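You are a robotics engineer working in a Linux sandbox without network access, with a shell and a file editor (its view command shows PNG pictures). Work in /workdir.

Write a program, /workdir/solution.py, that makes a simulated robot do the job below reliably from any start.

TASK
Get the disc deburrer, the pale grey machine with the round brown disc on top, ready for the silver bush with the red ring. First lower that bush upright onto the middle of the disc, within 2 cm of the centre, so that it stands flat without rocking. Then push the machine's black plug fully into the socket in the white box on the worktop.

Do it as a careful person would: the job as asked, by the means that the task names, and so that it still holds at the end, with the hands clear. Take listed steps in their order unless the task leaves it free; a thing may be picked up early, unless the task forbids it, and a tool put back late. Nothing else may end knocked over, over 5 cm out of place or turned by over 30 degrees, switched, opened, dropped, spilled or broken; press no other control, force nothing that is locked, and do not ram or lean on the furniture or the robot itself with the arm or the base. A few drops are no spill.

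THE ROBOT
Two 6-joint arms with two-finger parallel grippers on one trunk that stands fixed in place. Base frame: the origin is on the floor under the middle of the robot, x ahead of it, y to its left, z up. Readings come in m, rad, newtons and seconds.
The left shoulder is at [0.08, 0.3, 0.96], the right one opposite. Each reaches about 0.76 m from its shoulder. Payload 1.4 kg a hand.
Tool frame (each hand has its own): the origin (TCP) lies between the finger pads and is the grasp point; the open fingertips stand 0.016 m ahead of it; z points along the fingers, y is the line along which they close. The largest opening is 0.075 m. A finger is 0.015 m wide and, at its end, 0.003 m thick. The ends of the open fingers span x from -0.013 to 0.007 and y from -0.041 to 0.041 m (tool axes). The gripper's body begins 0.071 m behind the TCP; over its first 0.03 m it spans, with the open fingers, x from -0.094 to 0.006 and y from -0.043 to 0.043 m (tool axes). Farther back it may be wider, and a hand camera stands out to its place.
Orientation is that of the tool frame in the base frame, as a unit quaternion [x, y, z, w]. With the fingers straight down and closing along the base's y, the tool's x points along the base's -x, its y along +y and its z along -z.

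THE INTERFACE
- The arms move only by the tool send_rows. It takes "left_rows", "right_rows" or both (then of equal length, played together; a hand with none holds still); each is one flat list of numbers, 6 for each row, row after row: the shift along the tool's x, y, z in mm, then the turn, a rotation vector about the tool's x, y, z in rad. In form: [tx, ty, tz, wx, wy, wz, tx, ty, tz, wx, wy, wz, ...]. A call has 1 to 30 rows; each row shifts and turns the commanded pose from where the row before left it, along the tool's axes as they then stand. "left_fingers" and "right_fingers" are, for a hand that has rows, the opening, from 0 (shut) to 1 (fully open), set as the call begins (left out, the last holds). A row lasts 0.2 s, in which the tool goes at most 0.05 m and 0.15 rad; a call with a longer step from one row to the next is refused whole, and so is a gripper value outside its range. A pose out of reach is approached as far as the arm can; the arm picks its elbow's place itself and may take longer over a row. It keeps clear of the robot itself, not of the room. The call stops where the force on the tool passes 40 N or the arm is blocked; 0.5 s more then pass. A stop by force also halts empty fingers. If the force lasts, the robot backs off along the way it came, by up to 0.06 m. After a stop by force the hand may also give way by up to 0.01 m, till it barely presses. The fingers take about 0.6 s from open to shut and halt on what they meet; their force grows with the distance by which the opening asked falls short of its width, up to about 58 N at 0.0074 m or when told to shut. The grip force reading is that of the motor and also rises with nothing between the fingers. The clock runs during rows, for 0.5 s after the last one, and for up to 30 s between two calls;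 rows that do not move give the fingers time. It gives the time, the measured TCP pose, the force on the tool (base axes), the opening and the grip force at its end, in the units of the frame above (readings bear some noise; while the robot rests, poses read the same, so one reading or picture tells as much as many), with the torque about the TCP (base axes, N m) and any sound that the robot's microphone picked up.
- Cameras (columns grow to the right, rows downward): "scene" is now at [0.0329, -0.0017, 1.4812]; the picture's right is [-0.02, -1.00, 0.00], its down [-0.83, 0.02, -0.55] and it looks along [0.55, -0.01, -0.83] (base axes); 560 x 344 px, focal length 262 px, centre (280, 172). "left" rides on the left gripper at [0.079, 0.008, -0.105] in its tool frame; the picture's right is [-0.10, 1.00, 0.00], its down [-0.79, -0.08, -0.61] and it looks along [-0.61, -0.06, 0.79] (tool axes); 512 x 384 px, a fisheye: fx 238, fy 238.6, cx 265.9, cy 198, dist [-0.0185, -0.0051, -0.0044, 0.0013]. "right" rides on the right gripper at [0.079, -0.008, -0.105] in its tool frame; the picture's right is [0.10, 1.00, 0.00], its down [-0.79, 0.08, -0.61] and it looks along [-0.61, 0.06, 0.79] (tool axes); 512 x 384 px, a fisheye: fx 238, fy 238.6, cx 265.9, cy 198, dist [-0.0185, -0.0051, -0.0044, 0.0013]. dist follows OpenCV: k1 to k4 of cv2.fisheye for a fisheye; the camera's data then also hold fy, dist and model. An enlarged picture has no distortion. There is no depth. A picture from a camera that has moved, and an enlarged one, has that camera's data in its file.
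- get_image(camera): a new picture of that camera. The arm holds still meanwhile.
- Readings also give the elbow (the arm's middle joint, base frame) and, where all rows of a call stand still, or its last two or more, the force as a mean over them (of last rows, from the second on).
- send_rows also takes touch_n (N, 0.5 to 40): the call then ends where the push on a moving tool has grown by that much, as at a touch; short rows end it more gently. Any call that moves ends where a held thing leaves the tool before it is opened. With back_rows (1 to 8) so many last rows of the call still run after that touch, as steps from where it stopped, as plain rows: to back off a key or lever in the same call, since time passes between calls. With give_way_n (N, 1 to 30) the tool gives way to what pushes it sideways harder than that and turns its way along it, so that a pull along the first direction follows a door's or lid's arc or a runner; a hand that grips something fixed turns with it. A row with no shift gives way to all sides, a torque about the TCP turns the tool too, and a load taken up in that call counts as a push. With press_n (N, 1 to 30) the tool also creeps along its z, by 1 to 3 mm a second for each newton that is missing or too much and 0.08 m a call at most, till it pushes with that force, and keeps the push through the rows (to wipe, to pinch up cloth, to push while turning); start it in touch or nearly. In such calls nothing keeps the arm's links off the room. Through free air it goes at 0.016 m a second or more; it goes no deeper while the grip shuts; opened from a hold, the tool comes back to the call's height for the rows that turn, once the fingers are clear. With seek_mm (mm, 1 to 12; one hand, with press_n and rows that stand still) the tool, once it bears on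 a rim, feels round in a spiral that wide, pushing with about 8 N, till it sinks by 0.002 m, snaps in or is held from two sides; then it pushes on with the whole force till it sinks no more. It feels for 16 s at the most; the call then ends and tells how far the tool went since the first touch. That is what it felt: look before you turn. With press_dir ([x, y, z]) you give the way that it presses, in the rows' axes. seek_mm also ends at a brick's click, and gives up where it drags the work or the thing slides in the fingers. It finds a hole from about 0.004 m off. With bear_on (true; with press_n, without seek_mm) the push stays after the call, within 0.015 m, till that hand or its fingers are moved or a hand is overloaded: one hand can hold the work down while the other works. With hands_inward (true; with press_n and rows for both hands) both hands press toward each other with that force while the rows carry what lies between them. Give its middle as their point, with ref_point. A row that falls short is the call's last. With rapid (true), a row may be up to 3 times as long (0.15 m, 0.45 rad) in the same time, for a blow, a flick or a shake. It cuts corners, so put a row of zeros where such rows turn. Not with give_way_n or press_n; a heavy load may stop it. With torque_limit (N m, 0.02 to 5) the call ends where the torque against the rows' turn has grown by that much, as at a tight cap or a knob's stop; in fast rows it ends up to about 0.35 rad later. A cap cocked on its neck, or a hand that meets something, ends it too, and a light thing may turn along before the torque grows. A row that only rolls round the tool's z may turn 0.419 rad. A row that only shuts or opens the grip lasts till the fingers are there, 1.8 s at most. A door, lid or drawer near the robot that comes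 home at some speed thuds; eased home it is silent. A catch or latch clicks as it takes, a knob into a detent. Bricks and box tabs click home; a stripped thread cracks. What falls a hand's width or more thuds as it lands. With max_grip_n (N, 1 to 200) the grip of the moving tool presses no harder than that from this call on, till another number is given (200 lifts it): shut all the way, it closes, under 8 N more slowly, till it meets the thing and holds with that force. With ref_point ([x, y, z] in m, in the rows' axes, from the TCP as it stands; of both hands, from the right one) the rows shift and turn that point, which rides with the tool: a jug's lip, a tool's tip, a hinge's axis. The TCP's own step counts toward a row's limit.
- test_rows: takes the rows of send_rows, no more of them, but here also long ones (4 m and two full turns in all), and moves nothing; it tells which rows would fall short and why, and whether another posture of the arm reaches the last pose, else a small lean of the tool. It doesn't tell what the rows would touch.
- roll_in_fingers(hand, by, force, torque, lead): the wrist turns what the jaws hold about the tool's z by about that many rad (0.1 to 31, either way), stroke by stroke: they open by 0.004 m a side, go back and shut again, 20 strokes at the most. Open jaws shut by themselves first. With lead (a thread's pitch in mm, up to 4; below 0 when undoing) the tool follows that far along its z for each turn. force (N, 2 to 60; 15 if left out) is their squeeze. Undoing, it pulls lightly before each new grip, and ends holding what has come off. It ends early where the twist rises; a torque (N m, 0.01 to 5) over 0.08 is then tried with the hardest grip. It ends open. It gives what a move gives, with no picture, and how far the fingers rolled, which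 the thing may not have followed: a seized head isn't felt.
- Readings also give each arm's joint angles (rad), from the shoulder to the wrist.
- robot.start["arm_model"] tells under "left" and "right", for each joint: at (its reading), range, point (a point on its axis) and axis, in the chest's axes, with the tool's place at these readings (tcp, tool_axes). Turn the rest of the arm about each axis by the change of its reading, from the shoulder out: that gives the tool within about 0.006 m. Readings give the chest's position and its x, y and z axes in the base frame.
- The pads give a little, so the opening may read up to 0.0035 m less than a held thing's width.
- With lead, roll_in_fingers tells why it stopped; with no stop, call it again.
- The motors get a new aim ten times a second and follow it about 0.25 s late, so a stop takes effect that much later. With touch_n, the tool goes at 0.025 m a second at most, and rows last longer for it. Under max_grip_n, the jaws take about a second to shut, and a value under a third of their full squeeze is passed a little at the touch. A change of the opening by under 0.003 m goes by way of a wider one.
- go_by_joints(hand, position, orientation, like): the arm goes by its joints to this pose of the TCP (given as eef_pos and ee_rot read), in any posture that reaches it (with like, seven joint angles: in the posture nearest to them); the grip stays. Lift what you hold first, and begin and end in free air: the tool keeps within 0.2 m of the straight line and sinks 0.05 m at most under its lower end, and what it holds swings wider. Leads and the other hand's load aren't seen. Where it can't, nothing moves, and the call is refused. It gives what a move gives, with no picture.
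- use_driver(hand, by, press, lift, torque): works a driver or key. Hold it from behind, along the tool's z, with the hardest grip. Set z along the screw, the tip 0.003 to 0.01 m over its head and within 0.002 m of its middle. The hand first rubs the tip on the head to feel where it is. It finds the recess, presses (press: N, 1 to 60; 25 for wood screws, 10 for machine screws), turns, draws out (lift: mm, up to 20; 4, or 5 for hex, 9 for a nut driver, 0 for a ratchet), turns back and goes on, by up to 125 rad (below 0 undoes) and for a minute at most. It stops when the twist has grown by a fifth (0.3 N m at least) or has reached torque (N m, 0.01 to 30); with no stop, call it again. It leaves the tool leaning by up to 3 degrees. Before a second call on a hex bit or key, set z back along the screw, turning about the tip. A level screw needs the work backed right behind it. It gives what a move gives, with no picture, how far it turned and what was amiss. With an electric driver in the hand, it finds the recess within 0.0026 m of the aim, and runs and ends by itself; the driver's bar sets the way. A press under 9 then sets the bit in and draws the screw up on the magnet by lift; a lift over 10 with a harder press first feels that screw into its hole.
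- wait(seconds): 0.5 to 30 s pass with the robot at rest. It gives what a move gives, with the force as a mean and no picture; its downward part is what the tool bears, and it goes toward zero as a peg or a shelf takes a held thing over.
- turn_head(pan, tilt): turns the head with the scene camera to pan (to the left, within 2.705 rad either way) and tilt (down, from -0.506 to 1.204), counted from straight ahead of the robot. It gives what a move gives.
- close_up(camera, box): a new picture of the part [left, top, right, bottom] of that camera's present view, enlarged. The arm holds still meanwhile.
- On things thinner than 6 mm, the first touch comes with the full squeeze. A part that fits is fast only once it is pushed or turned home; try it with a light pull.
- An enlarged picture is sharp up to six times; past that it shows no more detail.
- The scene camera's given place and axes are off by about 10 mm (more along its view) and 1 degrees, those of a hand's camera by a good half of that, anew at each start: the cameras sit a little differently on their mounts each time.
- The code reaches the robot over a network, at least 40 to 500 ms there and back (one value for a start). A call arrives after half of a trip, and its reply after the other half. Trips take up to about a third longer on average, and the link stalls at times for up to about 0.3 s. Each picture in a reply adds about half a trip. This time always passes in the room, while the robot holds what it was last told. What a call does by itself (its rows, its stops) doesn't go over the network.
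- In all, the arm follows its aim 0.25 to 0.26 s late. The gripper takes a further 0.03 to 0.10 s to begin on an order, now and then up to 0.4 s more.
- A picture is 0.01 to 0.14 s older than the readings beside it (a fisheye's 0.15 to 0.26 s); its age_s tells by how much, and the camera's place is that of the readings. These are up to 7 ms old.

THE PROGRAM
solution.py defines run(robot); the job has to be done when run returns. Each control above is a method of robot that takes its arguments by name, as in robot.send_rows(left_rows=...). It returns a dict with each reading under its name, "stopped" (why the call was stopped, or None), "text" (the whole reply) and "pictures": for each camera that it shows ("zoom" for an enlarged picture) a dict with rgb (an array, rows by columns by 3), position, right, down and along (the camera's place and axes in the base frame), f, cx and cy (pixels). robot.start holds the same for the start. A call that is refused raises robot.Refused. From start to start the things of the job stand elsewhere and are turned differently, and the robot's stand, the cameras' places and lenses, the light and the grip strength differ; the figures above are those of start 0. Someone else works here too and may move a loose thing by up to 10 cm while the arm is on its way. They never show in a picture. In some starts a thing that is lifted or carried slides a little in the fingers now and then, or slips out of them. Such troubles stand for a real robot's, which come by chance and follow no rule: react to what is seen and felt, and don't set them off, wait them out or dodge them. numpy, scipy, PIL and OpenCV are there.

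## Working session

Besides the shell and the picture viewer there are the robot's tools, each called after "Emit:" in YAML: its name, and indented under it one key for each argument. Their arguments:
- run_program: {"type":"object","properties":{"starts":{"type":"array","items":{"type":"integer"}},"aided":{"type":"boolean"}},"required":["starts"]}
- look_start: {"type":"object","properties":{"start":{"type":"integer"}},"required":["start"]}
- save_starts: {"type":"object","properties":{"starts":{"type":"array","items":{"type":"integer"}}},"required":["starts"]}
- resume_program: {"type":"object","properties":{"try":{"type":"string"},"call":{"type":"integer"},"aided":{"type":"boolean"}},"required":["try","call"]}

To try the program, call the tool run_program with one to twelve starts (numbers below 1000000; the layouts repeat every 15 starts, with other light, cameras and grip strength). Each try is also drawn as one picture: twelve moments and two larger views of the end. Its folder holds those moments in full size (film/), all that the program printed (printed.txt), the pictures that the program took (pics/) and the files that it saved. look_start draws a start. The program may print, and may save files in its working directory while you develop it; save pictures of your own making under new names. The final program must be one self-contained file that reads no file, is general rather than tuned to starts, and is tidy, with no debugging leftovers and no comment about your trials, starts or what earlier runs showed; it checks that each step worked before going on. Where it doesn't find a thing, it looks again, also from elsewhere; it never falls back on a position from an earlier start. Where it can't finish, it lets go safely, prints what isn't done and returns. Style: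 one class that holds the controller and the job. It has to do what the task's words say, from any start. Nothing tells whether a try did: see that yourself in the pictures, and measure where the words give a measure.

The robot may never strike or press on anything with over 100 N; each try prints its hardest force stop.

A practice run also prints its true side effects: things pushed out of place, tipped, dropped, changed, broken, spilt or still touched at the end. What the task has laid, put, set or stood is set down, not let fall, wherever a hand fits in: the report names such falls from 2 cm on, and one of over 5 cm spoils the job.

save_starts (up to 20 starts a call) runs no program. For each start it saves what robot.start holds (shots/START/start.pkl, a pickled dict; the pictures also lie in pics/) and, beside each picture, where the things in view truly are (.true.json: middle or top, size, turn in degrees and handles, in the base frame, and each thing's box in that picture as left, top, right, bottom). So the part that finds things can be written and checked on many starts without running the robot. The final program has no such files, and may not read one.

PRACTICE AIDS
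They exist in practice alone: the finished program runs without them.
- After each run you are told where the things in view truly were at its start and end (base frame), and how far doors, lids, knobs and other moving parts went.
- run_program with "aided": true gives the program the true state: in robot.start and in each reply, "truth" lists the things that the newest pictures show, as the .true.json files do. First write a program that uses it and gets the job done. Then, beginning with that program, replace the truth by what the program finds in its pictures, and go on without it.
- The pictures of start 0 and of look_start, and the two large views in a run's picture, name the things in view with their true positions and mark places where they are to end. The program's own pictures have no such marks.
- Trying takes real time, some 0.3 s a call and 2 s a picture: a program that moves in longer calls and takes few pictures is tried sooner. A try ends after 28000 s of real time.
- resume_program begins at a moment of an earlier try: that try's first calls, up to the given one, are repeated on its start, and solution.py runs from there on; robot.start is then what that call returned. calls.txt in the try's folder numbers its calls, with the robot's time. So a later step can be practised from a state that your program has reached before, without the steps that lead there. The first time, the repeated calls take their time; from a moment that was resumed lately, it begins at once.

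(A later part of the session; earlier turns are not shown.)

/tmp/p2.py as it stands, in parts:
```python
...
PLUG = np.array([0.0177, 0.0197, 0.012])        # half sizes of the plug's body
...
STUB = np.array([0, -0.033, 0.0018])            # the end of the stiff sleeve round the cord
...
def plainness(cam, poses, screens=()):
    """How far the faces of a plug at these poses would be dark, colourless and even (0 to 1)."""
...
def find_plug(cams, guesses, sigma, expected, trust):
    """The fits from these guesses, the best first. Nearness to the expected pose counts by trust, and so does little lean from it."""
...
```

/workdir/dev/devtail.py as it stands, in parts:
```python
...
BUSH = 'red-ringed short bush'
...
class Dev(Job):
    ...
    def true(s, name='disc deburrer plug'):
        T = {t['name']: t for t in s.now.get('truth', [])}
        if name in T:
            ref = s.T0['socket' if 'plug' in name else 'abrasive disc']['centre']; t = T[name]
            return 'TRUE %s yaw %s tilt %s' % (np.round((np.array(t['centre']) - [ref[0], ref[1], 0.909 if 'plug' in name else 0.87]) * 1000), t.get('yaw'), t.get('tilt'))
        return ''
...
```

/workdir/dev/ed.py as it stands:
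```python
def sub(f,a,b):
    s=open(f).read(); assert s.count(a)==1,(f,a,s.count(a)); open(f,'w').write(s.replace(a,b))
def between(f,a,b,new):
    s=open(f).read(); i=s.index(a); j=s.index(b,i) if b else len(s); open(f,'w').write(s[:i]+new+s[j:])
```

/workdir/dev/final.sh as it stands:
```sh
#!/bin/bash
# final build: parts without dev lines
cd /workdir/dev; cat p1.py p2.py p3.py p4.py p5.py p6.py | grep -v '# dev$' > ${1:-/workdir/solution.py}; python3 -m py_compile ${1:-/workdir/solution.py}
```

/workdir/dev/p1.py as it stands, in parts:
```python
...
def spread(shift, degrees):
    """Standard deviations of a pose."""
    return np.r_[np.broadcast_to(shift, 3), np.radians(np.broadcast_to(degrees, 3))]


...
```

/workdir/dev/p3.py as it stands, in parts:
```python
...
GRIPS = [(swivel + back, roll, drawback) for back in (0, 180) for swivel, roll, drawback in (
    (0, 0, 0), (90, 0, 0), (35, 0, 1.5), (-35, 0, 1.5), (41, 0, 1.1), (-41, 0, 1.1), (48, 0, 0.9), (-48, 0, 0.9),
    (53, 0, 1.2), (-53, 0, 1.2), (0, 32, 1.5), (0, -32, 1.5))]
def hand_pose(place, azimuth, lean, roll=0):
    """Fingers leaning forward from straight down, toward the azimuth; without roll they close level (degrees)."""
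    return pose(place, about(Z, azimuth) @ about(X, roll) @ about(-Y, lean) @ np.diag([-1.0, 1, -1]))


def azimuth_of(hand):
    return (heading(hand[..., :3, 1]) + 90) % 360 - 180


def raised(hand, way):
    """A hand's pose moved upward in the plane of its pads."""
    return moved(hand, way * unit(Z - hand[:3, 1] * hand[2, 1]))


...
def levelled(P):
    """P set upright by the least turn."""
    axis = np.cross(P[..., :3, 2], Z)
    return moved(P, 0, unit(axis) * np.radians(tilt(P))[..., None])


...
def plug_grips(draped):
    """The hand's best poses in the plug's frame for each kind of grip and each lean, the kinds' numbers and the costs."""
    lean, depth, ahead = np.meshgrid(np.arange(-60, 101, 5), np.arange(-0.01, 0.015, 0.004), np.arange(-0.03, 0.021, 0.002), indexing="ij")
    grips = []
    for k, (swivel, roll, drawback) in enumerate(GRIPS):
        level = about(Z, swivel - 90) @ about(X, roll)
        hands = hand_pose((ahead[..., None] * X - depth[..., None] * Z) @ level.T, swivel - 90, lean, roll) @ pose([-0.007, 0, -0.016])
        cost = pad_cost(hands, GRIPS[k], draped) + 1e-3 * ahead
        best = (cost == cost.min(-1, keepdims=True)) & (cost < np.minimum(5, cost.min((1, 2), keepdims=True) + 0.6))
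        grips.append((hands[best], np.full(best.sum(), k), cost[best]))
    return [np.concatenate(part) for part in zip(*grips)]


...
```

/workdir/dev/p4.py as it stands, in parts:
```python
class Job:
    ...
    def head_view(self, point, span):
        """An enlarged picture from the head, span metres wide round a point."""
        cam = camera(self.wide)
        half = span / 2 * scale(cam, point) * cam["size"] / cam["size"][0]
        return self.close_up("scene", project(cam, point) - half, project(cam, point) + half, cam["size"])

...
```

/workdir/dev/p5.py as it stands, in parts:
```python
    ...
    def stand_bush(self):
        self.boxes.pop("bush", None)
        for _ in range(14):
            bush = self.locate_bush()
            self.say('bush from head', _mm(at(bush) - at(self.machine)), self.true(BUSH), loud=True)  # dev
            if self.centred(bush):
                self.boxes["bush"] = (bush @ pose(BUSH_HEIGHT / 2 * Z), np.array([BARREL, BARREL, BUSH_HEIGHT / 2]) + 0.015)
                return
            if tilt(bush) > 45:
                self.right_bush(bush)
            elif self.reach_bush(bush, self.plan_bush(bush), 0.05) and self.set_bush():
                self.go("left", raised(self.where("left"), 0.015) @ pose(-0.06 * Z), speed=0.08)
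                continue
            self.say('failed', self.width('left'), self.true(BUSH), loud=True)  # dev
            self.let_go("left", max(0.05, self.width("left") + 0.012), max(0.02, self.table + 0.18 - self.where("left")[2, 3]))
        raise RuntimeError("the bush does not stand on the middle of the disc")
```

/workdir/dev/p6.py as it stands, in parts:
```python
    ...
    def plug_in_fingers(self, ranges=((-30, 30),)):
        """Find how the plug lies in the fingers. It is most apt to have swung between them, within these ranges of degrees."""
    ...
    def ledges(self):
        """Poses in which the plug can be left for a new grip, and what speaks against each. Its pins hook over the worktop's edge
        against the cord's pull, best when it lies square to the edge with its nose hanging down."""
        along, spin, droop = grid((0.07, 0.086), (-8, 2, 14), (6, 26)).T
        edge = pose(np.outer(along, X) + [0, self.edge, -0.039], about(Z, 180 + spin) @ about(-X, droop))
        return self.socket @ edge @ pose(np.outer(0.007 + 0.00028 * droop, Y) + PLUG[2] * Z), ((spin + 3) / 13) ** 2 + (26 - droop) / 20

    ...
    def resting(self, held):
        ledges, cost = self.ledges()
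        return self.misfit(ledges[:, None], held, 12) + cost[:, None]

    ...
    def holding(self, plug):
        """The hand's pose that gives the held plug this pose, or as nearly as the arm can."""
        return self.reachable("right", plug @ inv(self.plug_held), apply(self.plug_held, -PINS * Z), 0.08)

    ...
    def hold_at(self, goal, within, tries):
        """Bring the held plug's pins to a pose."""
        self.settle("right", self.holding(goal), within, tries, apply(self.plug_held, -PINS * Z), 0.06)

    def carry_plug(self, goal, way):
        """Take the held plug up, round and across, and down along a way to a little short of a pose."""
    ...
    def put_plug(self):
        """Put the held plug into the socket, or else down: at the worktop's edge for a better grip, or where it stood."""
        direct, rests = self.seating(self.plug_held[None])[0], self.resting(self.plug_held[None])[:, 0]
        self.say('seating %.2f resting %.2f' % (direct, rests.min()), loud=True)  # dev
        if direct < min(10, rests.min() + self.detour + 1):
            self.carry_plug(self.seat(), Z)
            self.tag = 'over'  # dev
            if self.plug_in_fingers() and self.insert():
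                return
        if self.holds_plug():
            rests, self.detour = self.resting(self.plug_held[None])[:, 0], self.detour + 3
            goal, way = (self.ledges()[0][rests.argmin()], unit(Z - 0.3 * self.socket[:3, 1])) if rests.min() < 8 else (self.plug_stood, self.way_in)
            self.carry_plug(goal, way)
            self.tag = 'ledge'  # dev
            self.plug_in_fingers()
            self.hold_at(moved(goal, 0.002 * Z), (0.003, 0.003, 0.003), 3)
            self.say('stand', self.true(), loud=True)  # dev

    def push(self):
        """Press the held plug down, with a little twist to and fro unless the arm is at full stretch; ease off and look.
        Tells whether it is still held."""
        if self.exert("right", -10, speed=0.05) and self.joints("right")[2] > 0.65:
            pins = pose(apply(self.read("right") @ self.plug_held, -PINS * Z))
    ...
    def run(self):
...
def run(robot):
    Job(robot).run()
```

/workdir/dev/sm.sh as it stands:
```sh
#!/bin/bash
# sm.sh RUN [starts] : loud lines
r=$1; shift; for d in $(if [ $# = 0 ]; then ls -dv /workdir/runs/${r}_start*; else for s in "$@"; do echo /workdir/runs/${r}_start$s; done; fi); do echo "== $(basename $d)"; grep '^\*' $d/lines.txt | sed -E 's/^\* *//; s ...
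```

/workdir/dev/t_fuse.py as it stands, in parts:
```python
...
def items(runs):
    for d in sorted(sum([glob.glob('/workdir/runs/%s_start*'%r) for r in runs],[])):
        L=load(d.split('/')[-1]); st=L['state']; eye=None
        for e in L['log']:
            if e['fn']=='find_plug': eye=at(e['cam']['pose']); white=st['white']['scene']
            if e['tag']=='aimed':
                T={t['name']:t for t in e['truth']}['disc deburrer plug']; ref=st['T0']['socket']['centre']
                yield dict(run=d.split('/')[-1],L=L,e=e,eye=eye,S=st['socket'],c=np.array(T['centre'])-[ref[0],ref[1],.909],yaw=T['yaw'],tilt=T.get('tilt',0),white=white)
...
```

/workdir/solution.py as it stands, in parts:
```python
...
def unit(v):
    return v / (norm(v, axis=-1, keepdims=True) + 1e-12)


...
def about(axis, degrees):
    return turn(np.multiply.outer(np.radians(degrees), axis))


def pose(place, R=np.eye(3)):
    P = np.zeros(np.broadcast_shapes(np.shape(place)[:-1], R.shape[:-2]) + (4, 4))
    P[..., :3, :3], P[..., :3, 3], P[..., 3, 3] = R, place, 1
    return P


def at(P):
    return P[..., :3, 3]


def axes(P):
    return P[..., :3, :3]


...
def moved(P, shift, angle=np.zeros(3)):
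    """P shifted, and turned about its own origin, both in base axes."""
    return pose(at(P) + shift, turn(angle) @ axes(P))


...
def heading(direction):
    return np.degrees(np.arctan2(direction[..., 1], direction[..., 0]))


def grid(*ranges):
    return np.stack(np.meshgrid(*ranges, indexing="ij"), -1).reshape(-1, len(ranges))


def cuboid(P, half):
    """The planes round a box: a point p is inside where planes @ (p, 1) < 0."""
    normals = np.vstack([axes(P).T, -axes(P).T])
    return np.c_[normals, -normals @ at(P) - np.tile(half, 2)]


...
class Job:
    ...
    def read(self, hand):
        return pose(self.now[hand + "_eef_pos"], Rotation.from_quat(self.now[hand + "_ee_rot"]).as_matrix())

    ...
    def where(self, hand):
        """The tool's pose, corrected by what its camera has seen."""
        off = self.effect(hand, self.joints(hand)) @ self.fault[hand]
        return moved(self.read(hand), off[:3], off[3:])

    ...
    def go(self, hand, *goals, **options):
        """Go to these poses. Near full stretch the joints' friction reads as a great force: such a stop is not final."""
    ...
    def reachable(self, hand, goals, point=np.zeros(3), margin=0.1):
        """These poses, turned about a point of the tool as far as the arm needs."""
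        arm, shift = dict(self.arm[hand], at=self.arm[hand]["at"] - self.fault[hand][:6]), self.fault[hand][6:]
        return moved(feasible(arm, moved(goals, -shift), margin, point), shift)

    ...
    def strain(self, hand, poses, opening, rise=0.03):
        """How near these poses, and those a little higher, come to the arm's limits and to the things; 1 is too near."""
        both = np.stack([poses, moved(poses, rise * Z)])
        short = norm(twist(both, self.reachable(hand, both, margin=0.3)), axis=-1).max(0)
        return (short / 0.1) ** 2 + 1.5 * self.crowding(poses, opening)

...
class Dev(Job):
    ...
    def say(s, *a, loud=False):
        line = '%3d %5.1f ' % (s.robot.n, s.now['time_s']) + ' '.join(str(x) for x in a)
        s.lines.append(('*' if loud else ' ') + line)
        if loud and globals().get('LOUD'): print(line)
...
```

```bash
cd /workdir/dev; mkdir -p old/v80; cp p?.py old/v80/; W=150 bash sm.sh 080 56 | sed -E 's/np.(float|int)64//g' | tail -n +2; for s in 221 222 101 225 230 231 237 238; do echo "== $s"; grep -E '^\*' ../runs/080_start$s/lines.txt | grep -E 'from head|drawn|failed|turning 0|SEND|arc 88' | sed -E 's/^\* *//; s/ +/ /g; s/\[ /[/g; s/stopped in row [0-9]+ \([a-z]+ hand\): //; s/bush from head/H/' | cut -c1-100; done
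```

```text
13 bush from head [-86.4 219.7 -97 ] T [-86 219 29] yaw 3 tilt 0
13 plan bush 0.33 [(0.025), (0), (55)]
31 bush width 33.9 T [-86 220 29] yaw 3 tilt 0
36 drawn in 0.0339 T [-36 133 51] yaw 3 tilt 0
39 in hand [-4.3 1.2 -0.1 0.3 2.3 -0 ] 0.0339 T [-30 131 152] yaw 3 tilt 1
45 in hand [-0.5 0.1 0 0.1 0.4 -0.1] 0.0339 T [-4 -9 141] yaw -7 tilt 1
52 low T [0 -2 130] yaw -7 tilt 1
56 down [-2.4 0.7 -1.3 0.2 0.9 -0.3] T [-2 -1 125] yaw -7 tilt 0
62 bush from head [-0.1 -1.2 -0.2] T [-2 -1 125] yaw -7 tilt 0
75 plan e 122 kind (-53, 0) lean 50 yaw -0 roll 10 az 69 open 72 slant 0.4 cost 7.27 [5 3.7 12.4]
82 plan e 122 kind (-53, 0) lean 50 yaw -0 roll 10 az 70 open 72 slant 0.3 cost 7.20 [5 3.7 12.4]
96 at [-0.4 0.4 -1 ] T [109 26 -18] yaw -148 tilt 0
98 shift [-1.6 -3.1 0.7]
100 at [-0.9 -0.2 -1.1] T [109 26 -18] yaw -148 tilt 0
101 width 53.4 for 52.8 T [106 26 -17] yaw -146 tilt 3
102 right False the held thing left the tool; the commanded pose is no []
107 open T [113 24 -17] yaw -143 tilt 20
115 sunk -0 T [113 24 -17] yaw -143 tilt 20
115 plan e 131 kind (-53, 0) lean 50 yaw -0 roll 10 az 81 open 69 slant 0.5 cost 4.06 [4.4 3.3 10.8]
122 plan e 128 kind (0, -32) lean 35 yaw -18 roll 5 az 124 open 70 slant 0.7 cost 5.59 [2.3 5.9 3.7]
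129 plan e 128 kind (0, -32) lean 35 yaw -18 roll 5 az 124 open 70 slant 0.5 cost 5.26 [2.5 12.6 4 ]
138 open T [118 42 -18] yaw -130 tilt 46
146 sunk -0 T [120 43 -18] yaw -126 tilt 45
146 plan e 153 kind (270, 0) lean 45 yaw -0 roll 5 az 68 open 57 slant 0.3 cost 5.65 [24.4 -0 7.4]
154 plan e 156 kind (270, 0) lean 45 yaw -0 roll 5 az 72 open 54 slant 0.4 cost 5.88 [22.9 -0 6 ]
167 at [3 0.9 10.7] T [120 50 -20] yaw -93 tilt 64
168 open T [118 46 -19] yaw -123 tilt 58
183 sunk -0 T [119 46 -18] yaw -120 tilt 51
183 plan e 162 kind (228, 0) lean 35 yaw 0 roll 0 az 38 open 72 slant 0.7 cost 5.98 [2.6 -2.3 19.1]
191 plan e 164 kind (221, 0) lean 35 yaw -0 roll -0 az 33 open 72 slant 0.8 cost 6.14 [3.2 -3.7 17.9]
209 at [0.3 0.1 2.2] T [119 46 -18] yaw -120 tilt 51
212 width 52.2 for 52.6 T [119 46 -17] yaw -120 tilt 53
217 seating 107.31 resting 0.32
232 stand T [79 -76 -62] yaw 175 tilt 31
233 open T [89 -57 -72] yaw 121 tilt 81
263 GAVE UP the plug is not to be seen
== 221
13 16.5 H [-77.4 224.6 -97.2] TRUE [-86. 219. 29.] yaw 3.0 tilt 0
31 52.9 drawn in 0.034 TRUE [-37. 132. 52.] yaw 3.0 tilt 0
57 99.0 H [1. -2.1 -0.2] TRUE [-1. -2. 125.] yaw -23.0 tilt 0
251 563.3 SEND right False the arm was blocked (hand on something outside); the c ['heard: snap']
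268 600.3 H [0.9 -2.2 -0.1] TRUE [-1. -2. 125.] yaw -23.0 tilt 0
== 222
13 14.5 H [-72. 120.3 -97.5] TRUE [-73. 120. 29.] yaw -163.0 tilt 0
35 53.1 drawn in 0.0341 TRUE [-33. 139. 51.] yaw -108.0 tilt 1
60 94.6 H [-0.4 -2.9 -0.3] TRUE [-1. -3. 125.] yaw -142.0 tilt 0
110 219.6 SEND right False the held thing left the tool; the commanded pose is n []
192 390.7 SEND right False the arm was blocked (hand on something outside); the c ['heard: snap']
209 423.4 H [-0.3 -2.9 -0.3] TRUE [-1. -3. 125.] yaw -142.0 tilt 0
== 101
13 15.5 H [-85.1 220.6 -97.3] TRUE [-86. 219. 29.] yaw 3.0 tilt 0
34 53.5 drawn in 0.0245 TRUE [-32. 129. 30.] yaw 7.0 tilt 3
37 57.8 failed 0.0245 TRUE [-25. 127. 112.] yaw 7.0 tilt 2
43 65.6 H [-21.8 131.4 -97.9] TRUE [-24. 130. 29.] yaw 11.0 tilt 0
84 131.1 H [1.6 -1.9 -0.3] TRUE [0. -2. 125.] yaw 9.0 tilt 0
287 628.8 SEND right False the arm was blocked (hand on something outside); the c ['heard: snap']
304 662.3 H [1.6 -1.9 -0.3] TRUE [0. -2. 125.] yaw 9.0 tilt 0
== 225
13 17.0 H [-84.6 124.7 -97.8] TRUE [-85. 123. 29.] yaw 118.0 tilt 0
34 57.8 drawn in 0.0337 TRUE [-36. 132. 55.] yaw 154.0 tilt 1
35 60.7 SEND left False the held thing left the tool; the commanded pose is no []
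35 60.7 failed 0.0 TRUE [25. 163. 17.] yaw 118.0 tilt 90
41 69.0 H [-0.5 151.6 -81.1] TRUE [25. 163. 17.] yaw 118.0 tilt 90
41 69.0 plan turning 0.83 [np.float64(28.980944979324256), np.int64(0), np.int64(40), np.int64(0)]
52 99.9 failed 0.0403 TRUE [25. 163. 17.] yaw 118.0 tilt 90
59 119.1 H [-0.4 151.5 -81.2] TRUE [25. 163. 17.] yaw 118.0 tilt 90
59 119.1 plan turning 0.85 [np.float64(23.174946272926377), np.int64(-6), np.int64(40), np.int64(0)]
78 162.9 turning 0.0343 TRUE [25. 164. 17.] yaw 116.0 tilt 90
82 171.4 drawn in 0.0343 TRUE [-15. 132. 17.] yaw 90.0 tilt 90
82 171.4 failed 0.0343 TRUE [-15. 132. 17.] yaw 90.0 tilt 90
88 184.6 H [-44.4 135.7 -81. ] TRUE [-16. 132. 18.] yaw 86.0 tilt 90
88 184.6 plan turning 0.81 [np.float64(-10.003115243569162), np.int64(-6), np.int64(40), np.int64(0)
120 248.9 arc 88 0.0257 TRUE [-62. 134. 32.] yaw 149.0 tilt 12
120 248.9 failed 0.0257 TRUE [-62. 134. 32.] yaw 149.0 tilt 12
126 258.6 H [-71. 135.4 -98. ] TRUE [-72. 134. 29.] yaw 148.0 tilt 0
147 298.4 drawn in 0.034 TRUE [-31. 135. 52.] yaw 173.0 tilt 0
171 342.9 H [0.9 -1.4 0. ] TRUE [0. -1. 125.] yaw 174.0 tilt 0
256 549.0 SEND right False the arm was blocked (hand on something outside); the c ['heard: snap']
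273 587.6 H [0.7 -1.3 0.1] TRUE [0. -1. 125.] yaw 174.0 tilt 0
== 230
13 15.5 H [-81.9 121.7 -96.9] TRUE [-86. 119. 29.] yaw -80.0 tilt 0
31 48.2 SEND left False the held thing left the tool; the commanded pose is no []
31 48.2 drawn in 0.0 TRUE [-46. 135. 29.] yaw -59.0 tilt 0
31 48.2 failed 0.0 TRUE [-46. 135. 29.] yaw -59.0 tilt 0
37 57.0 H [-41.3 137.2 -96.9] TRUE [-46. 135. 29.] yaw -59.0 tilt 0
55 85.9 SEND left False the held thing left the tool; the commanded pose is no []
55 85.9 failed 0.0 TRUE [-48. 177. 18.] yaw -1.0 tilt 90
61 93.0 H [-43.6 149.9 -79.3] TRUE [-48. 177. 18.] yaw -1.0 tilt 90
75 126.1 turning 0.0481 TRUE [-49. 178. 17.] yaw -2.0 tilt 90
80 140.5 drawn in 0.0481 TRUE [-16. 140. 18.] yaw -57.0 tilt 90
80 140.5 failed 0.0481 TRUE [-16. 140. 18.] yaw -57.0 tilt 90
86 156.0 H [-34. 128.8 -79.2] TRUE [-13. 143. 17.] yaw -57.0 tilt 90
117 211.3 arc 88 0.0258 TRUE [-60. 115. 34.] yaw -106.0 tilt 33
117 211.3 failed 0.0258 TRUE [-60. 115. 34.] yaw -106.0 tilt 33
123 225.0 H [-76.1 111.1 -96.5] TRUE [-79. 107. 31.] yaw -105.0 tilt 8
146 266.0 drawn in 0.034 TRUE [-40. 135. 56.] yaw -55.0 tilt 9
175 321.4 H [-1.4 -1. -0.3] TRUE [-3. -1. 125.] yaw -82.0 tilt 0
381 804.6 SEND right False the arm was blocked (hand on something outside); the c ['heard: snap']
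399 838.9 H [-1.5 -1. -0.3] TRUE [-3. -1. 125.] yaw -82.0 tilt 0
== 231
13 14.4 H [-19.2 140.8 -98. ] TRUE [-20. 139. 29.] yaw 96.0 tilt 0
30 43.2 SEND left False the held thing left the tool; the commanded pose is no []
30 43.2 failed 0.0 TRUE [-7. 125. 29.] yaw 81.0 tilt 0
36 50.2 H [-5.7 127.1 -98.1] TRUE [-7. 125. 29.] yaw 81.0 tilt 0
81 116.9 H [0.1 -1.1 -0.1] TRUE [-1. -1. 125.] yaw 81.0 tilt 0
165 342.8 SEND right False the held thing left the tool; the commanded pose is no []
249 556.0 SEND right False the held thing left the tool; the commanded pose is no []
285 637.0 SEND right False the held thing left the tool; the commanded pose is no []
380 806.2 SEND right False the arm was blocked (hand on something outside); the c ['heard: snap']
397 840.0 H [0.1 -1.1 -0.1] TRUE [-1. -1. 125.] yaw 81.0 tilt 0
== 237
13 18.2 H [-70.6 121.7 -98.3] TRUE [-73. 120. 29.] yaw -163.0 tilt 0
34 62.4 SEND left False the held thing left the tool; the commanded pose is no []
34 62.4 drawn in 0.0 TRUE [-40. 139. 29.] yaw -121.0 tilt 0
34 62.4 failed 0.0 TRUE [-40. 139. 29.] yaw -121.0 tilt 0
40 72.5 H [-36.7 140.6 -98.4] TRUE [-40. 139. 29.] yaw -121.0 tilt 0
83 152.3 H [-0.5 -1.8 0.1] TRUE [-1. -2. 125.] yaw -122.0 tilt 0
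125 281.0 SEND right False the held thing left the tool; the commanded pose is no []
226 524.6 SEND right False the arm was blocked (hand on something outside); the c ['heard: snap']
243 565.0 H [-0.5 -1.8 0.1] TRUE [-1. -2. 125.] yaw -122.0 tilt 0
== 238
13 15.1 H [-77.1 148.8 -96.8] TRUE [-79. 148. 29.] yaw 152.0 tilt 0
35 50.6 drawn in 0.034 TRUE [-33. 135. 49.] yaw 153.0 tilt 1
60 98.5 H [4.9 -5. -0.2] TRUE [4. -5. 125.] yaw 123.0 tilt 0
125 250.5 SEND right False the force on the tool passed its limit at 40 N (the re []
126 252.2 SEND right False the force on the tool passed its limit at 49 N (the re []
138 272.0 SEND right False the force on the tool passed its limit at 40 N (the re []
256 501.5 SEND right False the arm was blocked (hand on something outside); the c ['heard: snap']
265 526.0 SEND right False the force on the tool passed its limit at 40 N (the r []
275 544.4 H [4.6 -4.9 -0.1] TRUE [4. -5. 125.] yaw 123.0 tilt 0
```

```bash
cd /workdir/dev; bash final.sh; cd ..; wc -l solution.py; awk 'length>130{print FILENAME": "FNR": "length}' solution.py | wc -l; awk 'length>135{print FNR": "$0}' solution.py; grep -nE 'self\.(say|tell|tag|true|snap)\b|_mm\(|truth|pickle|open\(' solution.py; python3 -m pyflakes solution.py 2>&1 | head; python3 - <<'EOF'
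import ast,re
src=open('/workdir/solution.py').read()
t=ast.parse(src)
names=[n.name for n in ast.walk(t) if isinstance(n,ast.FunctionDef)]
for n in names:
    if len(re.findall(r'\b'+n+r'\b',src))<2: print('unused',n)
for n in t.body:
    if isinstance(n,ast.Assign):
        for x in ast.walk(n.targets[0]):
            if isinstance(x,ast.Name) and len(re.findall(r'\b'+x.id+r'\b',src))<2: print('unused const',x.id)
# unused locals
for f in ast.walk(t):
    if isinstance(f,ast.FunctionDef):
        st={x.id for x in ast.walk(f) if isinstance(x,ast.Name) and isinstance(x.ctx,ast.Store)}|{a.arg for a in f.args.args}
        ld={x.id for x in ast.walk(f) if isinstance(x,ast.Name) and isinstance(x.ctx,ast.Load)}
        u=st-ld-{'_','self'}
        if u: print(f.name,u)
EOF
```

```text
1598 solution.py
16
530:             plain = np.concatenate([plainness(cam, P[None], [cuboid(P @ pose(STUB + 0.005 * Y), (0.007, 0.009, 0.007))]) for cam in cams])
706:     lean, depth, ahead = np.meshgrid(np.arange(-60, 101, 5), np.arange(-0.01, 0.015, 0.004), np.arange(-0.03, 0.021, 0.002), indexing="ij")
1064:         cost = self.strain("left", grips, 0.054, self.machine[2, 3] + 0.025 - bush[2, 3]) + self.strain("left", ends, 0.054).min(1, keepdims=True)
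1346:         return self.socket @ edge @ pose(np.outer(0.007 + 0.00028 * droop, Y) + PLUG[2] * Z), ((spin + 3) / 13) ** 2 + (26 - droop) / 20
1384:         later += np.exp((heading(at(self.plug) - at(self.machine)) + 15 - azimuth_of(hands)) / 8)     # or its camera swings at the bush
1386:         shifts, spare = pose(grid(np.arange(-0.006, 0.007, 0.002), [0], np.arange(-0.004, 0.005, 0.002))), np.arange(0.007, 0.021, 0.003)
1465:         path = pose(at(start) + np.outer(share ** 2, at(goal) + 0.05 * way - at(start)), about(Z, share * spin) @ axes(levelled(start)))
1479:             goal, way = (self.ledges()[0][rests.argmin()], unit(Z - 0.3 * self.socket[:3, 1])) if rests.min() < 8 else (self.plug_stood, self.way_in)
1539:         self.go("right", self.reachable("right", raised(here, max(0.01, self.socket[2, 3] + 0.075 - here[2, 3])), margin=0.2), speed=0.1)
1541:             self.go("right", self.reachable("right", hand_pose(at(self.socket) + [-0.01, 0, 0.08], 10, 35), margin=0.2), speed=0.1, opening=0.06)
1592:             print(f"Stopped: {trouble}. Not done:", "; ".join(text for step, text in steps.items() if step not in self.done) or "the last check")
python3.13: No module named pyflakes
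unused __init__
plug_grips {'drawback'}
```

```bash
cd /workdir/dev; awk '{n=$1; if (n=="*") n=$2; sub(/^\*/,"",n); if (n+0>=96 && n+0<=265) print}' ../runs/080_start56/lines.txt | grep -vE 'bearings right True' | sed -E 's/^[* ] *//; s/ +/ /g; s/\[ /[/g; s/\.0 / /g; s/\. / /g; s/\.\]/]/g; s/TRUE/T/; s/ gap .* cost/ cost/; s/ lead.*//' | cut -c1-130 | tail -62
```

```text
115 211.7 plan e 131 kind (-53, 0) lean 50 yaw -0 roll 10 az 81 open 69 slant 0.5 cost 4.06 [4.4 3.3 10.8]
118 250.1 settle right 3 1 [0.9 1.6 2.4 -0.1 0.1 0 ]
122 251.8 plug hover 0.67 0.75 w35 [113.1 24.6 -17.2] yaw -143 tilt 21 T [113 24 -17] yaw -143 tilt 20
122 251.8 plan e 128 kind (0, -32) lean 35 yaw -18 roll 5 az 124 open 70 slant 0.7 cost 5.59 [2.3 5.9 3.7]
125 273.2 settle right 3.3 1 [-0.2 1.3 3 0.2 -0.2 0.2]
127 274.5 bearings right False 0.43 0.19 [0 0 0 0 0 0]
129 274.5 plug hover 0.68 0.82 w46 [113.6 24.6 -17.6] yaw -143 tilt 20 T [113 24 -17] yaw -143 tilt 20
129 274.5 plan e 128 kind (0, -32) lean 35 yaw -18 roll 5 az 124 open 70 slant 0.5 cost 5.26 [2.5 12.6 4 ]
133 299.1 settle right 7.5 3 [-2.6 -2.5 -6.6 -0.5 1.1 -0.3]
137 300.8 plug low 0.26 0.54 w5 [113.9 24.3 -17.5] yaw -141 tilt 21 T [118 43 -18] yaw -130 tilt 46
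138 303.4 open T [118 42 -18] yaw -130 tilt 46
144 313.5 plug head 0.62 0.78 w13 [122.2 45 -19.8] yaw -123 tilt 42 T [120 43 -18] yaw -126 tilt 45
146 313.5 plug head2 0.52 0.89 w21 [120.7 45 -19.2] yaw -125 tilt 42 T [120 43 -18] yaw -126 tilt 45
146 313.5 sunk -0 T [120 43 -18] yaw -126 tilt 45
146 313.5 plan e 153 kind (270, 0) lean 45 yaw -0 roll 5 az 68 open 57 slant 0.3 cost 5.65 [24.4 -0 7.4]
150 355.8 settle right 9.4 2 [-0.9 0.6 -9.4 -0 1.2 0.1]
152 357.3 bearings right False 0.30 0.75 [0 0 0 0 0 0]
154 357.3 plug hover 0.69 0.86 w52 [119.9 44.3 -18.3] yaw -123 tilt 44 T [120 43 -18] yaw -126 tilt 45
154 357.3 plan e 156 kind (270, 0) lean 45 yaw -0 roll 5 az 72 open 54 slant 0.4 cost 5.88 [22.9 -0 6 ]
158 378.3 settle right 5 3 [-0.4 0.7 4.9 0.2 -0.1 0.3]
160 379.8 bearings right False 0.29 0.79 [0 0 0 0 0 0]
162 379.8 plug low 0.49 0.80 w24 [120.5 45.6 -17.9] yaw -122 tilt 47 T [120 44 -18] yaw -124 tilt 47
166 389.2 settle right 2.7 4 [1.7 0.9 1.8 -0 -0.7 -0.1]
167 391.3 settle right 11.1 1 [3 0.9 10.7 0.2 -1.2 -0.1]
167 391.3 at [3 0.9 10.7] T [120 50 -20] yaw -93 tilt 64
168 392.6 open T [118 46 -19] yaw -123 tilt 58
174 403.9 plug head 0.53 1.00 w8 [134.3 17.7 -17.9] yaw 93 tilt 5 T [119 46 -18] yaw -120 tilt 51
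176 403.9 plug head2 0.40 1.00 w6 [123.6 18.8 -4.6] yaw 1 tilt 6 T [119 46 -18] yaw -120 tilt 51
181 430.2 plug head 0.73 1.00 w27 [118.1 47.1 -17.9] yaw -119 tilt 47 T [119 46 -18] yaw -120 tilt 51
183 430.2 plug head2 0.59 0.86 w29 [118.5 46.8 -18 ] yaw -117 tilt 46 T [119 46 -18] yaw -120 tilt 51
183 430.2 sunk -0 T [119 46 -18] yaw -120 tilt 51
183 430.2 plan e 162 kind (228, 0) lean 35 yaw 0 roll 0 az 38 open 72 slant 0.7 cost 5.98 [2.6 -2.3 19.1]
187 488.2 settle right 1.8 2 [1.7 0.2 -0.5 1.6 -1.9 -0.6]
189 489.4 bearings right False 0.83 0.20 [0 0 0 0 0 0]
191 489.4 plug hover 0.56 0.84 w31 [118.9 47.6 -16.7] yaw -118 tilt 51 T [119 46 -18] yaw -120 tilt 51
191 489.4 plan e 164 kind (221, 0) lean 35 yaw -0 roll -0 az 33 open 72 slant 0.8 cost 6.14 [3.2 -3.7 17.9]
195 511.1 settle right 0.9 3 [-0.6 -0.4 -0.7 1.7 -2.5 -0.5]
197 512.3 bearings right False 0.51 0.65 [0 0 0 0 0 0]
199 512.3 plug low 0.59 0.42 w22 [119 48 -17] yaw -118 tilt 51 T [119 46 -18] yaw -120 tilt 51
203 521.9 settle right 2.8 4 [-0.5 0.5 -2.7 1.7 -3.3 -0.5]
209 529.8 settle right 2.2 6 [0.3 0.1 2.2 1.8 -3.4 -0.7]
209 529.8 at [0.3 0.1 2.2] T [119 46 -18] yaw -120 tilt 51
212 533.1 width 52.2 for 52.6 T [119 46 -17] yaw -120 tilt 53
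215 539.8 bearings right False 0.36 0.64 [0 0 0 0 0 0]
217 539.8 plug lifted 0.59 0.94 w42 [129.1 25 1.7] yaw -113 tilt 55 T [128 26 -1] yaw -114 tilt 57
217 539.8 held [3 1.6 -0.9 2 0.4 1.2] 0.0522
217 539.8 seating 107.31 resting 0.32
225 568.2 settle right 16.6 3 [6.3 3.9 9.7 1.5 -6.2 -0 ]
229 569.4 plug ledge 0.67 0.96 w59 [93.3 -61 -19.4] yaw 172 tilt 30 T [92 -62 -19] yaw 172 tilt 30
229 569.4 held [-0.8 -2 0.6 -1.4 -1.5 0.2] 0.0522
232 576.2 settle right 23.5 3 [-4.4 -9.4 -20.5 -1.7 -3.1 -0.7]
232 576.2 stand T [79 -76 -62] yaw 175 tilt 31
233 577.9 open T [89 -57 -72] yaw 121 tilt 81
240 592.9 plug head 0.41 1.00 w3 [38.3 39.4 21.3] yaw 89 tilt 1 T [89 -57 -72] yaw 121 tilt 81
242 592.9 plug head2 0.41 0.69 w1 [119.5 31.5 -30.1] yaw -179 tilt 62 T [89 -57 -72] yaw 121 tilt 81
247 612.9 plug head 0.58 1.00 w9 [149.2 40.7 -17.2] yaw 20 tilt 52 T [89 -57 -72] yaw 121 tilt 81
249 612.9 plug head2 0.40 1.00 w3 [173.6 -4.5 -27.9] yaw 86 tilt 4 T [89 -57 -72] yaw 121 tilt 81
254 649.6 plug head 0.60 1.00 w13 [138.1 12.9 -17 ] yaw 21 tilt 47 T [89 -57 -72] yaw 121 tilt 81
256 649.6 plug head2 0.44 1.00 w7 [138.8 19.5 -16.8] yaw 21 tilt 47 T [89 -57 -72] yaw 121 tilt 81
261 687.9 plug head 0.46 1.00 w6 [38.4 39.4 21.3] yaw 89 tilt 1 T [89 -57 -72] yaw 121 tilt 81
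263 687.9 plug head2 0.40 0.58 w0 [122.7 30.1 -32 ] yaw -179 tilt 62 T [89 -57 -72] yaw 121 tilt 81
263 687.9 GAVE UP the plug is not to be seen
```

View /workdir/runs/080_start56/film.png

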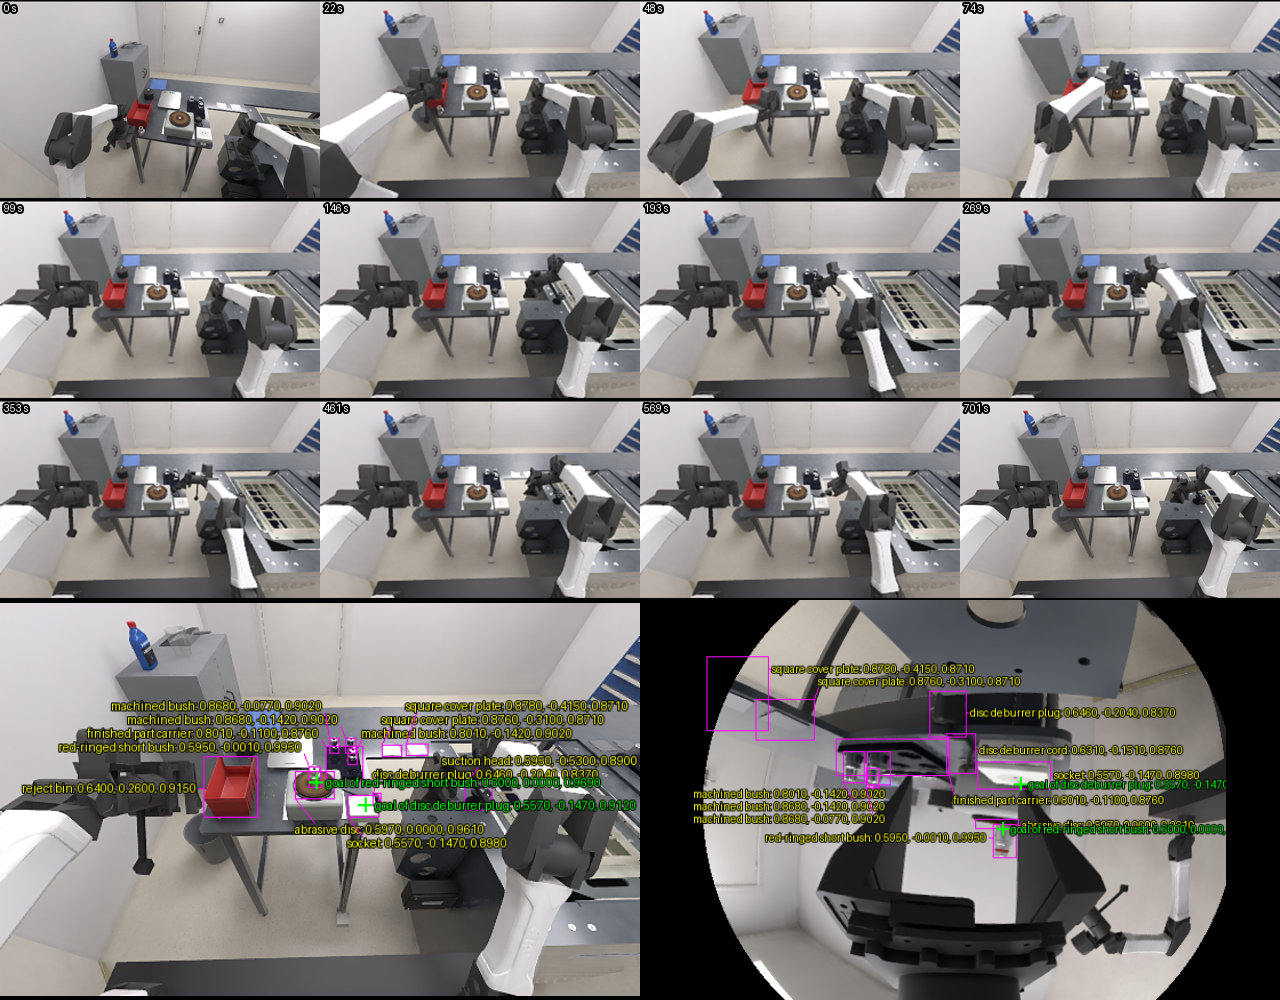

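```bash
cd /workdir/dev; cat mv.py; python3 mv.py 080_start56 539 580
```

```text
import sys,pickle,numpy as np
np.set_printoptions(precision=1,suppress=True,linewidth=170)
L=pickle.load(open('/workdir/runs/%s/log.pkl'%sys.argv[1],'rb')); a,b=float(sys.argv[2]),float(sys.argv[3])
S=L['state']['socket'][:3,3]
for hand,aim,read,where,q,f,w,t in L['state']['moves']:
    if a<=t<=b: print('%.1f'%t,hand[0],'aim',(aim[:3,3]-S)*1000,'read',(read[:3,3]-S)*1000,'lead',(aim[:3,3]-read[:3,3])*1000,'elbow %.2f'%q[2],'f',np.array(f),'w %.1f'%(w*1000))
547.2 r aim [100.1   5.8 100. ] read [84.7  8.1 73.5] lead [15.4 -2.3 26.5] elbow 1.04 f [ 7.6  2.6 -1.4] w 52.2
551.1 r aim [ 94.9  -3.7 100.2] read [80.  -6.2 73.7] lead [14.9  2.5 26.5] elbow 1.07 f [ 4.1  2.  -2.8] w 52.2
554.9 r aim [ 78.9 -35.5  99.6] read [ 66.9 -33.   72.5] lead [12.  -2.5 27.1] elbow 1.07 f [-0.1 -0.1 -4.8] w 52.2
558.1 r aim [ 54.1 -75.3  87.8] read [ 47.4 -61.3  62.3] lead [  6.6 -14.1  25.5] elbow 1.07 f [ 5.2  3.2 -3.8] w 52.2
561.3 r aim [ 63.5 -88.7  15.6] read [ 65.7 -76.7  19.6] lead [ -2.3 -12.   -4. ] elbow 1.01 f [-6.4  2.  -1.9] w 52.2
565.4 r aim [ 62.3 -98.3   7.3] read [ 67.8 -78.5  19.1] lead [ -5.6 -19.8 -11.8] elbow 0.92 f [-7.4  1.8  0.6] w 52.2
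566.8 r aim [  58.9 -106.    -0.9] read [ 70.3 -81.   19.1] lead [-11.5 -25.  -20. ] elbow 0.92 f [2.7 4.1 4.1] w 52.2
568.2 r aim [  52.9 -111.2   -9.3] read [ 70.3 -82.4  18.3] lead [-17.4 -28.8 -27.5] elbow 0.92 f [-7.2  2.1  3. ] w 52.2
573.0 r aim [  48.6 -115.6  -26.3] read [ 72.5 -82.9  17.4] lead [-24.  -32.7 -43.7] elbow 0.88 f [-6.6  2.9  6.5] w 52.2
574.6 r aim [  41.9 -119.6  -42.8] read [ 63.8 -97.3 -26.2] lead [-22.  -22.3 -16.6] elbow 0.88 f [2.1 2.5 2.7] w 52.2
576.2 r aim [  43.8 -109.   -19.8] read [ 61.4 -96.2 -23.5] lead [-17.6 -12.8   3.7] elbow 0.90 f [8.1 3.7 0.4] w 52.2
577.9 r aim [  43.8 -109.   -19.8] read [  54.4 -104.   -26.7] lead [-10.6  -5.    6.9] elbow 0.90 f [6.3 1.4 0.9] w 66.0
```

```bash
cd /workdir/dev; python3 - <<'EOF'
from ed import *
between('p6.py',"            rests, self.detour = self.resting","            self.say('stand'",'''            rests, self.detour = self.resting(self.plug_held[None])[:, 0], self.detour + 3
            ledge = self.ledges()[0][rests.argmin()], unit(Z - 0.3 * self.socket[:3, 1])
            goal, way = ledge if rests.min() < 8 else (self.plug_stood, self.way_in)
            self.carry_plug(goal, way)
            self.tag = 'ledge'  # dev
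            self.plug_in_fingers()
            for _ in range(3):
                self.hold_at(moved(goal, 0.002 * Z), (0.003, 0.003, 0.003), 3)
                if (self.where("right") @ self.plug_held)[2, 3] > goal[2, 3] - 0.008:
                    break
                self.go("right", self.holding(moved(goal, 0.015 * way)), speed=0.06)        # it has slid down past the edge
''')
sub('p2.py','''            plain = np.concatenate([plainness(cam, P[None], [cuboid(P @ pose(STUB + 0.005 * Y), (0.007, 0.009, 0.007))]) for cam in cams])
''','''            sleeve = cuboid(P @ pose(STUB + 0.005 * Y), (0.007, 0.009, 0.007))
            plain = np.concatenate([plainness(cam, P[None], [sleeve]) for cam in cams])
''')
sub('p3.py','''    lean, depth, ahead = np.meshgrid(np.arange(-60, 101, 5), np.arange(-0.01, 0.015, 0.004), np.arange(-0.03, 0.021, 0.002), indexing="ij")
    grips = []
    for k, (swivel, roll, drawback) in enumerate(GRIPS):
''','''    ranges = np.arange(-60, 101, 5), np.arange(-0.01, 0.015, 0.004), np.arange(-0.03, 0.021, 0.002)
    (lean, depth, ahead), grips = np.meshgrid(*ranges, indexing="ij"), []
    for k, (swivel, roll, _) in enumerate(GRIPS):
''')
sub('p5.py','''        cost = self.strain("left", grips, 0.054, self.machine[2, 3] + 0.025 - bush[2, 3]) + self.strain("left", ends, 0.054).min(1, keepdims=True)
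''','''        cost = self.strain("left", grips, 0.054, self.machine[2, 3] + 0.025 - bush[2, 3])
        cost += self.strain("left", ends, 0.054).min(1, keepdims=True)
''')
sub('p6.py','''        return self.socket @ edge @ pose(np.outer(0.007 + 0.00028 * droop, Y) + PLUG[2] * Z), ((spin + 3) / 13) ** 2 + (26 - droop) / 20
''','''        cost = ((spin + 3) / 13) ** 2 + (26 - droop) / 20
        return self.socket @ edge @ pose(np.outer(0.007 + 0.00028 * droop, Y) + PLUG[2] * Z), cost
''')
sub('p6.py','''        later += np.exp((heading(at(self.plug) - at(self.machine)) + 15 - azimuth_of(hands)) / 8)     # or its camera swings at the bush
''','''        later += np.exp((heading(at(self.plug) - at(self.machine)) + 15 - azimuth_of(hands)) / 8)     # its camera near the bush
''')
sub('p6.py','''        shifts, spare = pose(grid(np.arange(-0.006, 0.007, 0.002), [0], np.arange(-0.004, 0.005, 0.002))), np.arange(0.007, 0.021, 0.003)
        hands, k = hands[use, None] @ shifts, k[use]
''','''        shifts = pose(grid(np.arange(-0.006, 0.007, 0.002), [0], np.arange(-0.004, 0.005, 0.002)))
        hands, k, spare = hands[use, None] @ shifts, k[use], np.arange(0.007, 0.021, 0.003)
''')
sub('p6.py','''        path = pose(at(start) + np.outer(share ** 2, at(goal) + 0.05 * way - at(start)), about(Z, share * spin) @ axes(levelled(start)))
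''','''        places = at(start) + np.outer(share ** 2, at(goal) + 0.05 * way - at(start))
        path = pose(places, about(Z, share * spin) @ axes(levelled(start)))
''')
sub('p6.py','''        self.go("right", self.reachable("right", raised(here, max(0.01, self.socket[2, 3] + 0.075 - here[2, 3])), margin=0.2), speed=0.1)
        if seated:
            self.go("right", self.reachable("right", hand_pose(at(self.socket) + [-0.01, 0, 0.08], 10, 35), margin=0.2), speed=0.1, opening=0.06)
''','''        clear = raised(here, max(0.01, self.socket[2, 3] + 0.075 - here[2, 3]))
        self.go("right", self.reachable("right", clear, margin=0.2), speed=0.1)
        if seated:
            above = hand_pose(at(self.socket) + [-0.01, 0, 0.08], 10, 35)
            self.go("right", self.reachable("right", above, margin=0.2), speed=0.1, opening=0.06)
''')
sub('p6.py','''            print(f"Stopped: {trouble}. Not done:", "; ".join(text for step, text in steps.items() if step not in self.done) or "the last check")
''','''            left = "; ".join(text for step, text in steps.items() if step not in self.done)
            print(f"Stopped: {trouble}. Not done: {left or 'the last check'}.")
''')
EOF
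bash final.sh; cd ..; awk 'length>130{print FNR": "length": "$0}' solution.py; grep -n '#' solution.py | cut -c1-170
```

```text
56: 132:     return (np.float32(pose(places, np.zeros((3, 3))) * (np.arange(4) < 3)[:, None])[:, None] + np.float32(poses)).reshape(-1, 4, 4)
523: 134:     """The fits from these guesses, the best first. Nearness to the expected pose counts by trust, and so does little lean from it."""
685: 133:         strand = np.linspace([0.02, -0.008, 0.011], [0.046, 0.002, -0.011], 4)[:, None] + grid([0], (-0.004, 0.006), (-0.005, 0.005))
711: 135:         hands = hand_pose((ahead[..., None] * X - depth[..., None] * Z) @ level.T, swivel - 90, lean, roll) @ pose([-0.007, 0, -0.016])
1268: 132:         return [found for found in find_plug([cam], guesses, spread((0.005, 0.005, 0.002), 8), self.plug, 0)[:10] if found["score"]]
13:DARK, BRIGHT, EITHER, LINE, RED = 1, -1, 0, 2, 3    # what an outline's inside is like; LINE is a thin dark line
17:# ---------------------------------------------------------------- geometry (poses are 4 x 4; all of it broadcasts)
99:# ---------------------------------------------------------------- pictures
145:# ---------------------------------------------------------------- outlines
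146:# An outline has one row for each point: place, tangent, outward direction, kind and weight, in the thing's frame.
280:# ---------------------------------------------------------------- the things (sizes in m)
281:# The plug's frame has its origin in the middle of the body, x along the row of pins, z up; the cord leaves along -y.
283:PLUG = np.array([0.0177, 0.0197, 0.012])        # half sizes of the plug's body
284:ROUNDING = 0.0056                               # of its edges
285:STUB = np.array([0, -0.033, 0.0018])            # the end of the stiff sleeve round the cord
286:PINS = 0.0312                                   # from the middle of the body to the tips of the pins
287:CORD_ROOT = np.array([0.058, -0.085, -0.076])   # where the cord leaves the machine, from the middle of the disc
288:CORD = 0.125                                    # how far the sleeve may go from there
289:DISC = 0.058                                    # radius
291:RING = 0.047                                    # the red ring's height on the bush
292:BUSH_WEIGHT = 3.0                               # N
565:# ---------------------------------------------------------------- the arm and the hand
567:JOINTS = [0, 1, 3, 4, 5, 6]                         # the readings that are real joints
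568:STIFFNESS = np.array([80, 80, 80, 10, 10, 10.0])    # N m / rad
569:ELBOW_STEP = 0.05                                   # a row's change of 1 / elbow angle; faster, the arm trails its readings
570:GIVE = 0.0004                                       # m / N: how far the arm bends without the readings showing it
571:FULL = 0.075                                        # the widest opening
573:# Kinds of grip on the plug: the hand's turn from the cord's heading, its roll, and what speaks against that kind.
574:# They lie on the flanks, on the ends beside the sleeve, over the upright edges, and over the long edges.
696:    cost = kind[2] + 2 * (draped != 0 and kind[0] % 180 == 90)      # a finger on the end would get into the cord's loop
753:        self.aim = {hand: self.read(hand) for hand in hands}        # the commanded pose
757:        self.lens_shift = {hand: np.zeros(3) for hand in hands}     # where its camera truly sits on the hand
758:        self.fault = {hand: np.zeros(9) for hand in hands}          # errors of six joints and of the frame's origin
760:        self.force = dict.fromkeys(hands, 0.0)                      # upward, N
764:    # ------------------------------------------------------------ moving
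890:    # ------------------------------------------------------------ looking
1021:    # ------------------------------------------------------------ the bush (left hand)
1225:    # ------------------------------------------------------------ seeing the plug
1277:                self.plug = self.seat(0.01)       # it may be hiding the holes
1333:    # ------------------------------------------------------------ planning a grip on the plug
1387:        later += np.exp((heading(at(self.plug) - at(self.machine)) + 15 - azimuth_of(hands)) / 8)     # its camera near the bush
1404:    # ------------------------------------------------------------ the plug (right hand)
1491:                self.go("right", self.holding(moved(goal, 0.015 * way)), speed=0.06)        # it has slid down past the edge
1501:        if seen and self.sunk() < 0.0015:       # the pins stand on the plate, which tells how far off they are
1541:        if norm(at(self.aim["right"]) - at(self.read("right"))) > 0.025:       # the robot has dropped some of the lead by itself
1569:    # ------------------------------------------------------------ the job
```

```bash
cd /workdir/dev; python3 - <<'EOF'
from ed import *
sub('p1.py','''    return (np.float32(pose(places, np.zeros((3, 3))) * (np.arange(4) < 3)[:, None])[:, None] + np.float32(poses)).reshape(-1, 4, 4)
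''','''    shifts = pose(places, np.zeros((3, 3))) * (np.arange(4) < 3)[:, None]
    return (np.float32(shifts)[:, None] + np.float32(poses)).reshape(-1, 4, 4)
''')
sub('p2.py','"""The fits from these guesses, the best first. Nearness to the expected pose counts by trust, and so does little lean from it."""','"""The fits from these guesses, the best first. Nearness to the expected pose counts by trust; leaning from it counts against."""')
sub('p2.py','"""The fits from these guesses, the best first. Nearness to the expected pose counts by trust; leaning from it counts against."""','"""The fits from these guesses, the best first. Nearness to the expected pose counts for a fit, by trust."""')
sub('p3.py','''        strand = np.linspace([0.02, -0.008, 0.011], [0.046, 0.002, -0.011], 4)[:, None] + grid([0], (-0.004, 0.006), (-0.005, 0.005))
        cord = np.vstack([arc, *strand]) * [draped, 1, 1]
''','''        strand = np.linspace([0.02, -0.008, 0.011], [0.046, 0.002, -0.011], 4)[:, None]
        cord = np.vstack([arc, *(strand + grid([0], (-0.004, 0.006), (-0.005, 0.005)))]) * [draped, 1, 1]
''')
sub('p3.py','''        level = about(Z, swivel - 90) @ about(X, roll)
        hands = hand_pose((ahead[..., None] * X - depth[..., None] * Z) @ level.T, swivel - 90, lean, roll) @ pose([-0.007, 0, -0.016])
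''','''        tips = (ahead[..., None] * X - depth[..., None] * Z) @ (about(Z, swivel - 90) @ about(X, roll)).T
        hands = hand_pose(tips, swivel - 90, lean, roll) @ pose([-0.007, 0, -0.016])
''')
sub('p6.py','''        return [found for found in find_plug([cam], guesses, spread((0.005, 0.005, 0.002), 8), self.plug, 0)[:10] if found["score"]]
''','''        fits = find_plug([cam], guesses, spread((0.005, 0.005, 0.002), 8), self.plug, 0)
        return [found for found in fits[:10] if found["score"]]
''')
EOF
cat > exp_w.py <<'EOF'
def main(job):
    def fail(*a, **k):
        job.say('before', job.true(BUSH), job.true(), job.now['left_gripper_force'], job.now['right_gripper_force'], loud=True)
        raise ValueError('test')
    if job.T0[BUSH]['centre'][1] > 0.135:
        job.set_down = fail if job.T0[BUSH]['centre'][0] > 0.55 else job.set_down
        if job.T0[BUSH]['centre'][0] <= 0.55:
            real = job.bush_at_hand
            job.bush_at_hand = lambda e, s, d: fail() if job.tag == 'held' else real(e, s, d)
    else:
        job.stand_bush = lambda: None
        job.put_plug = fail
    job.run()
    job.head_view(at(job.machine), 0.5)
    job.say('after', job.true(BUSH), job.true(), loud=True)
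EOF
bash mk.sh < exp_w.py
```

```text
(no output)
```

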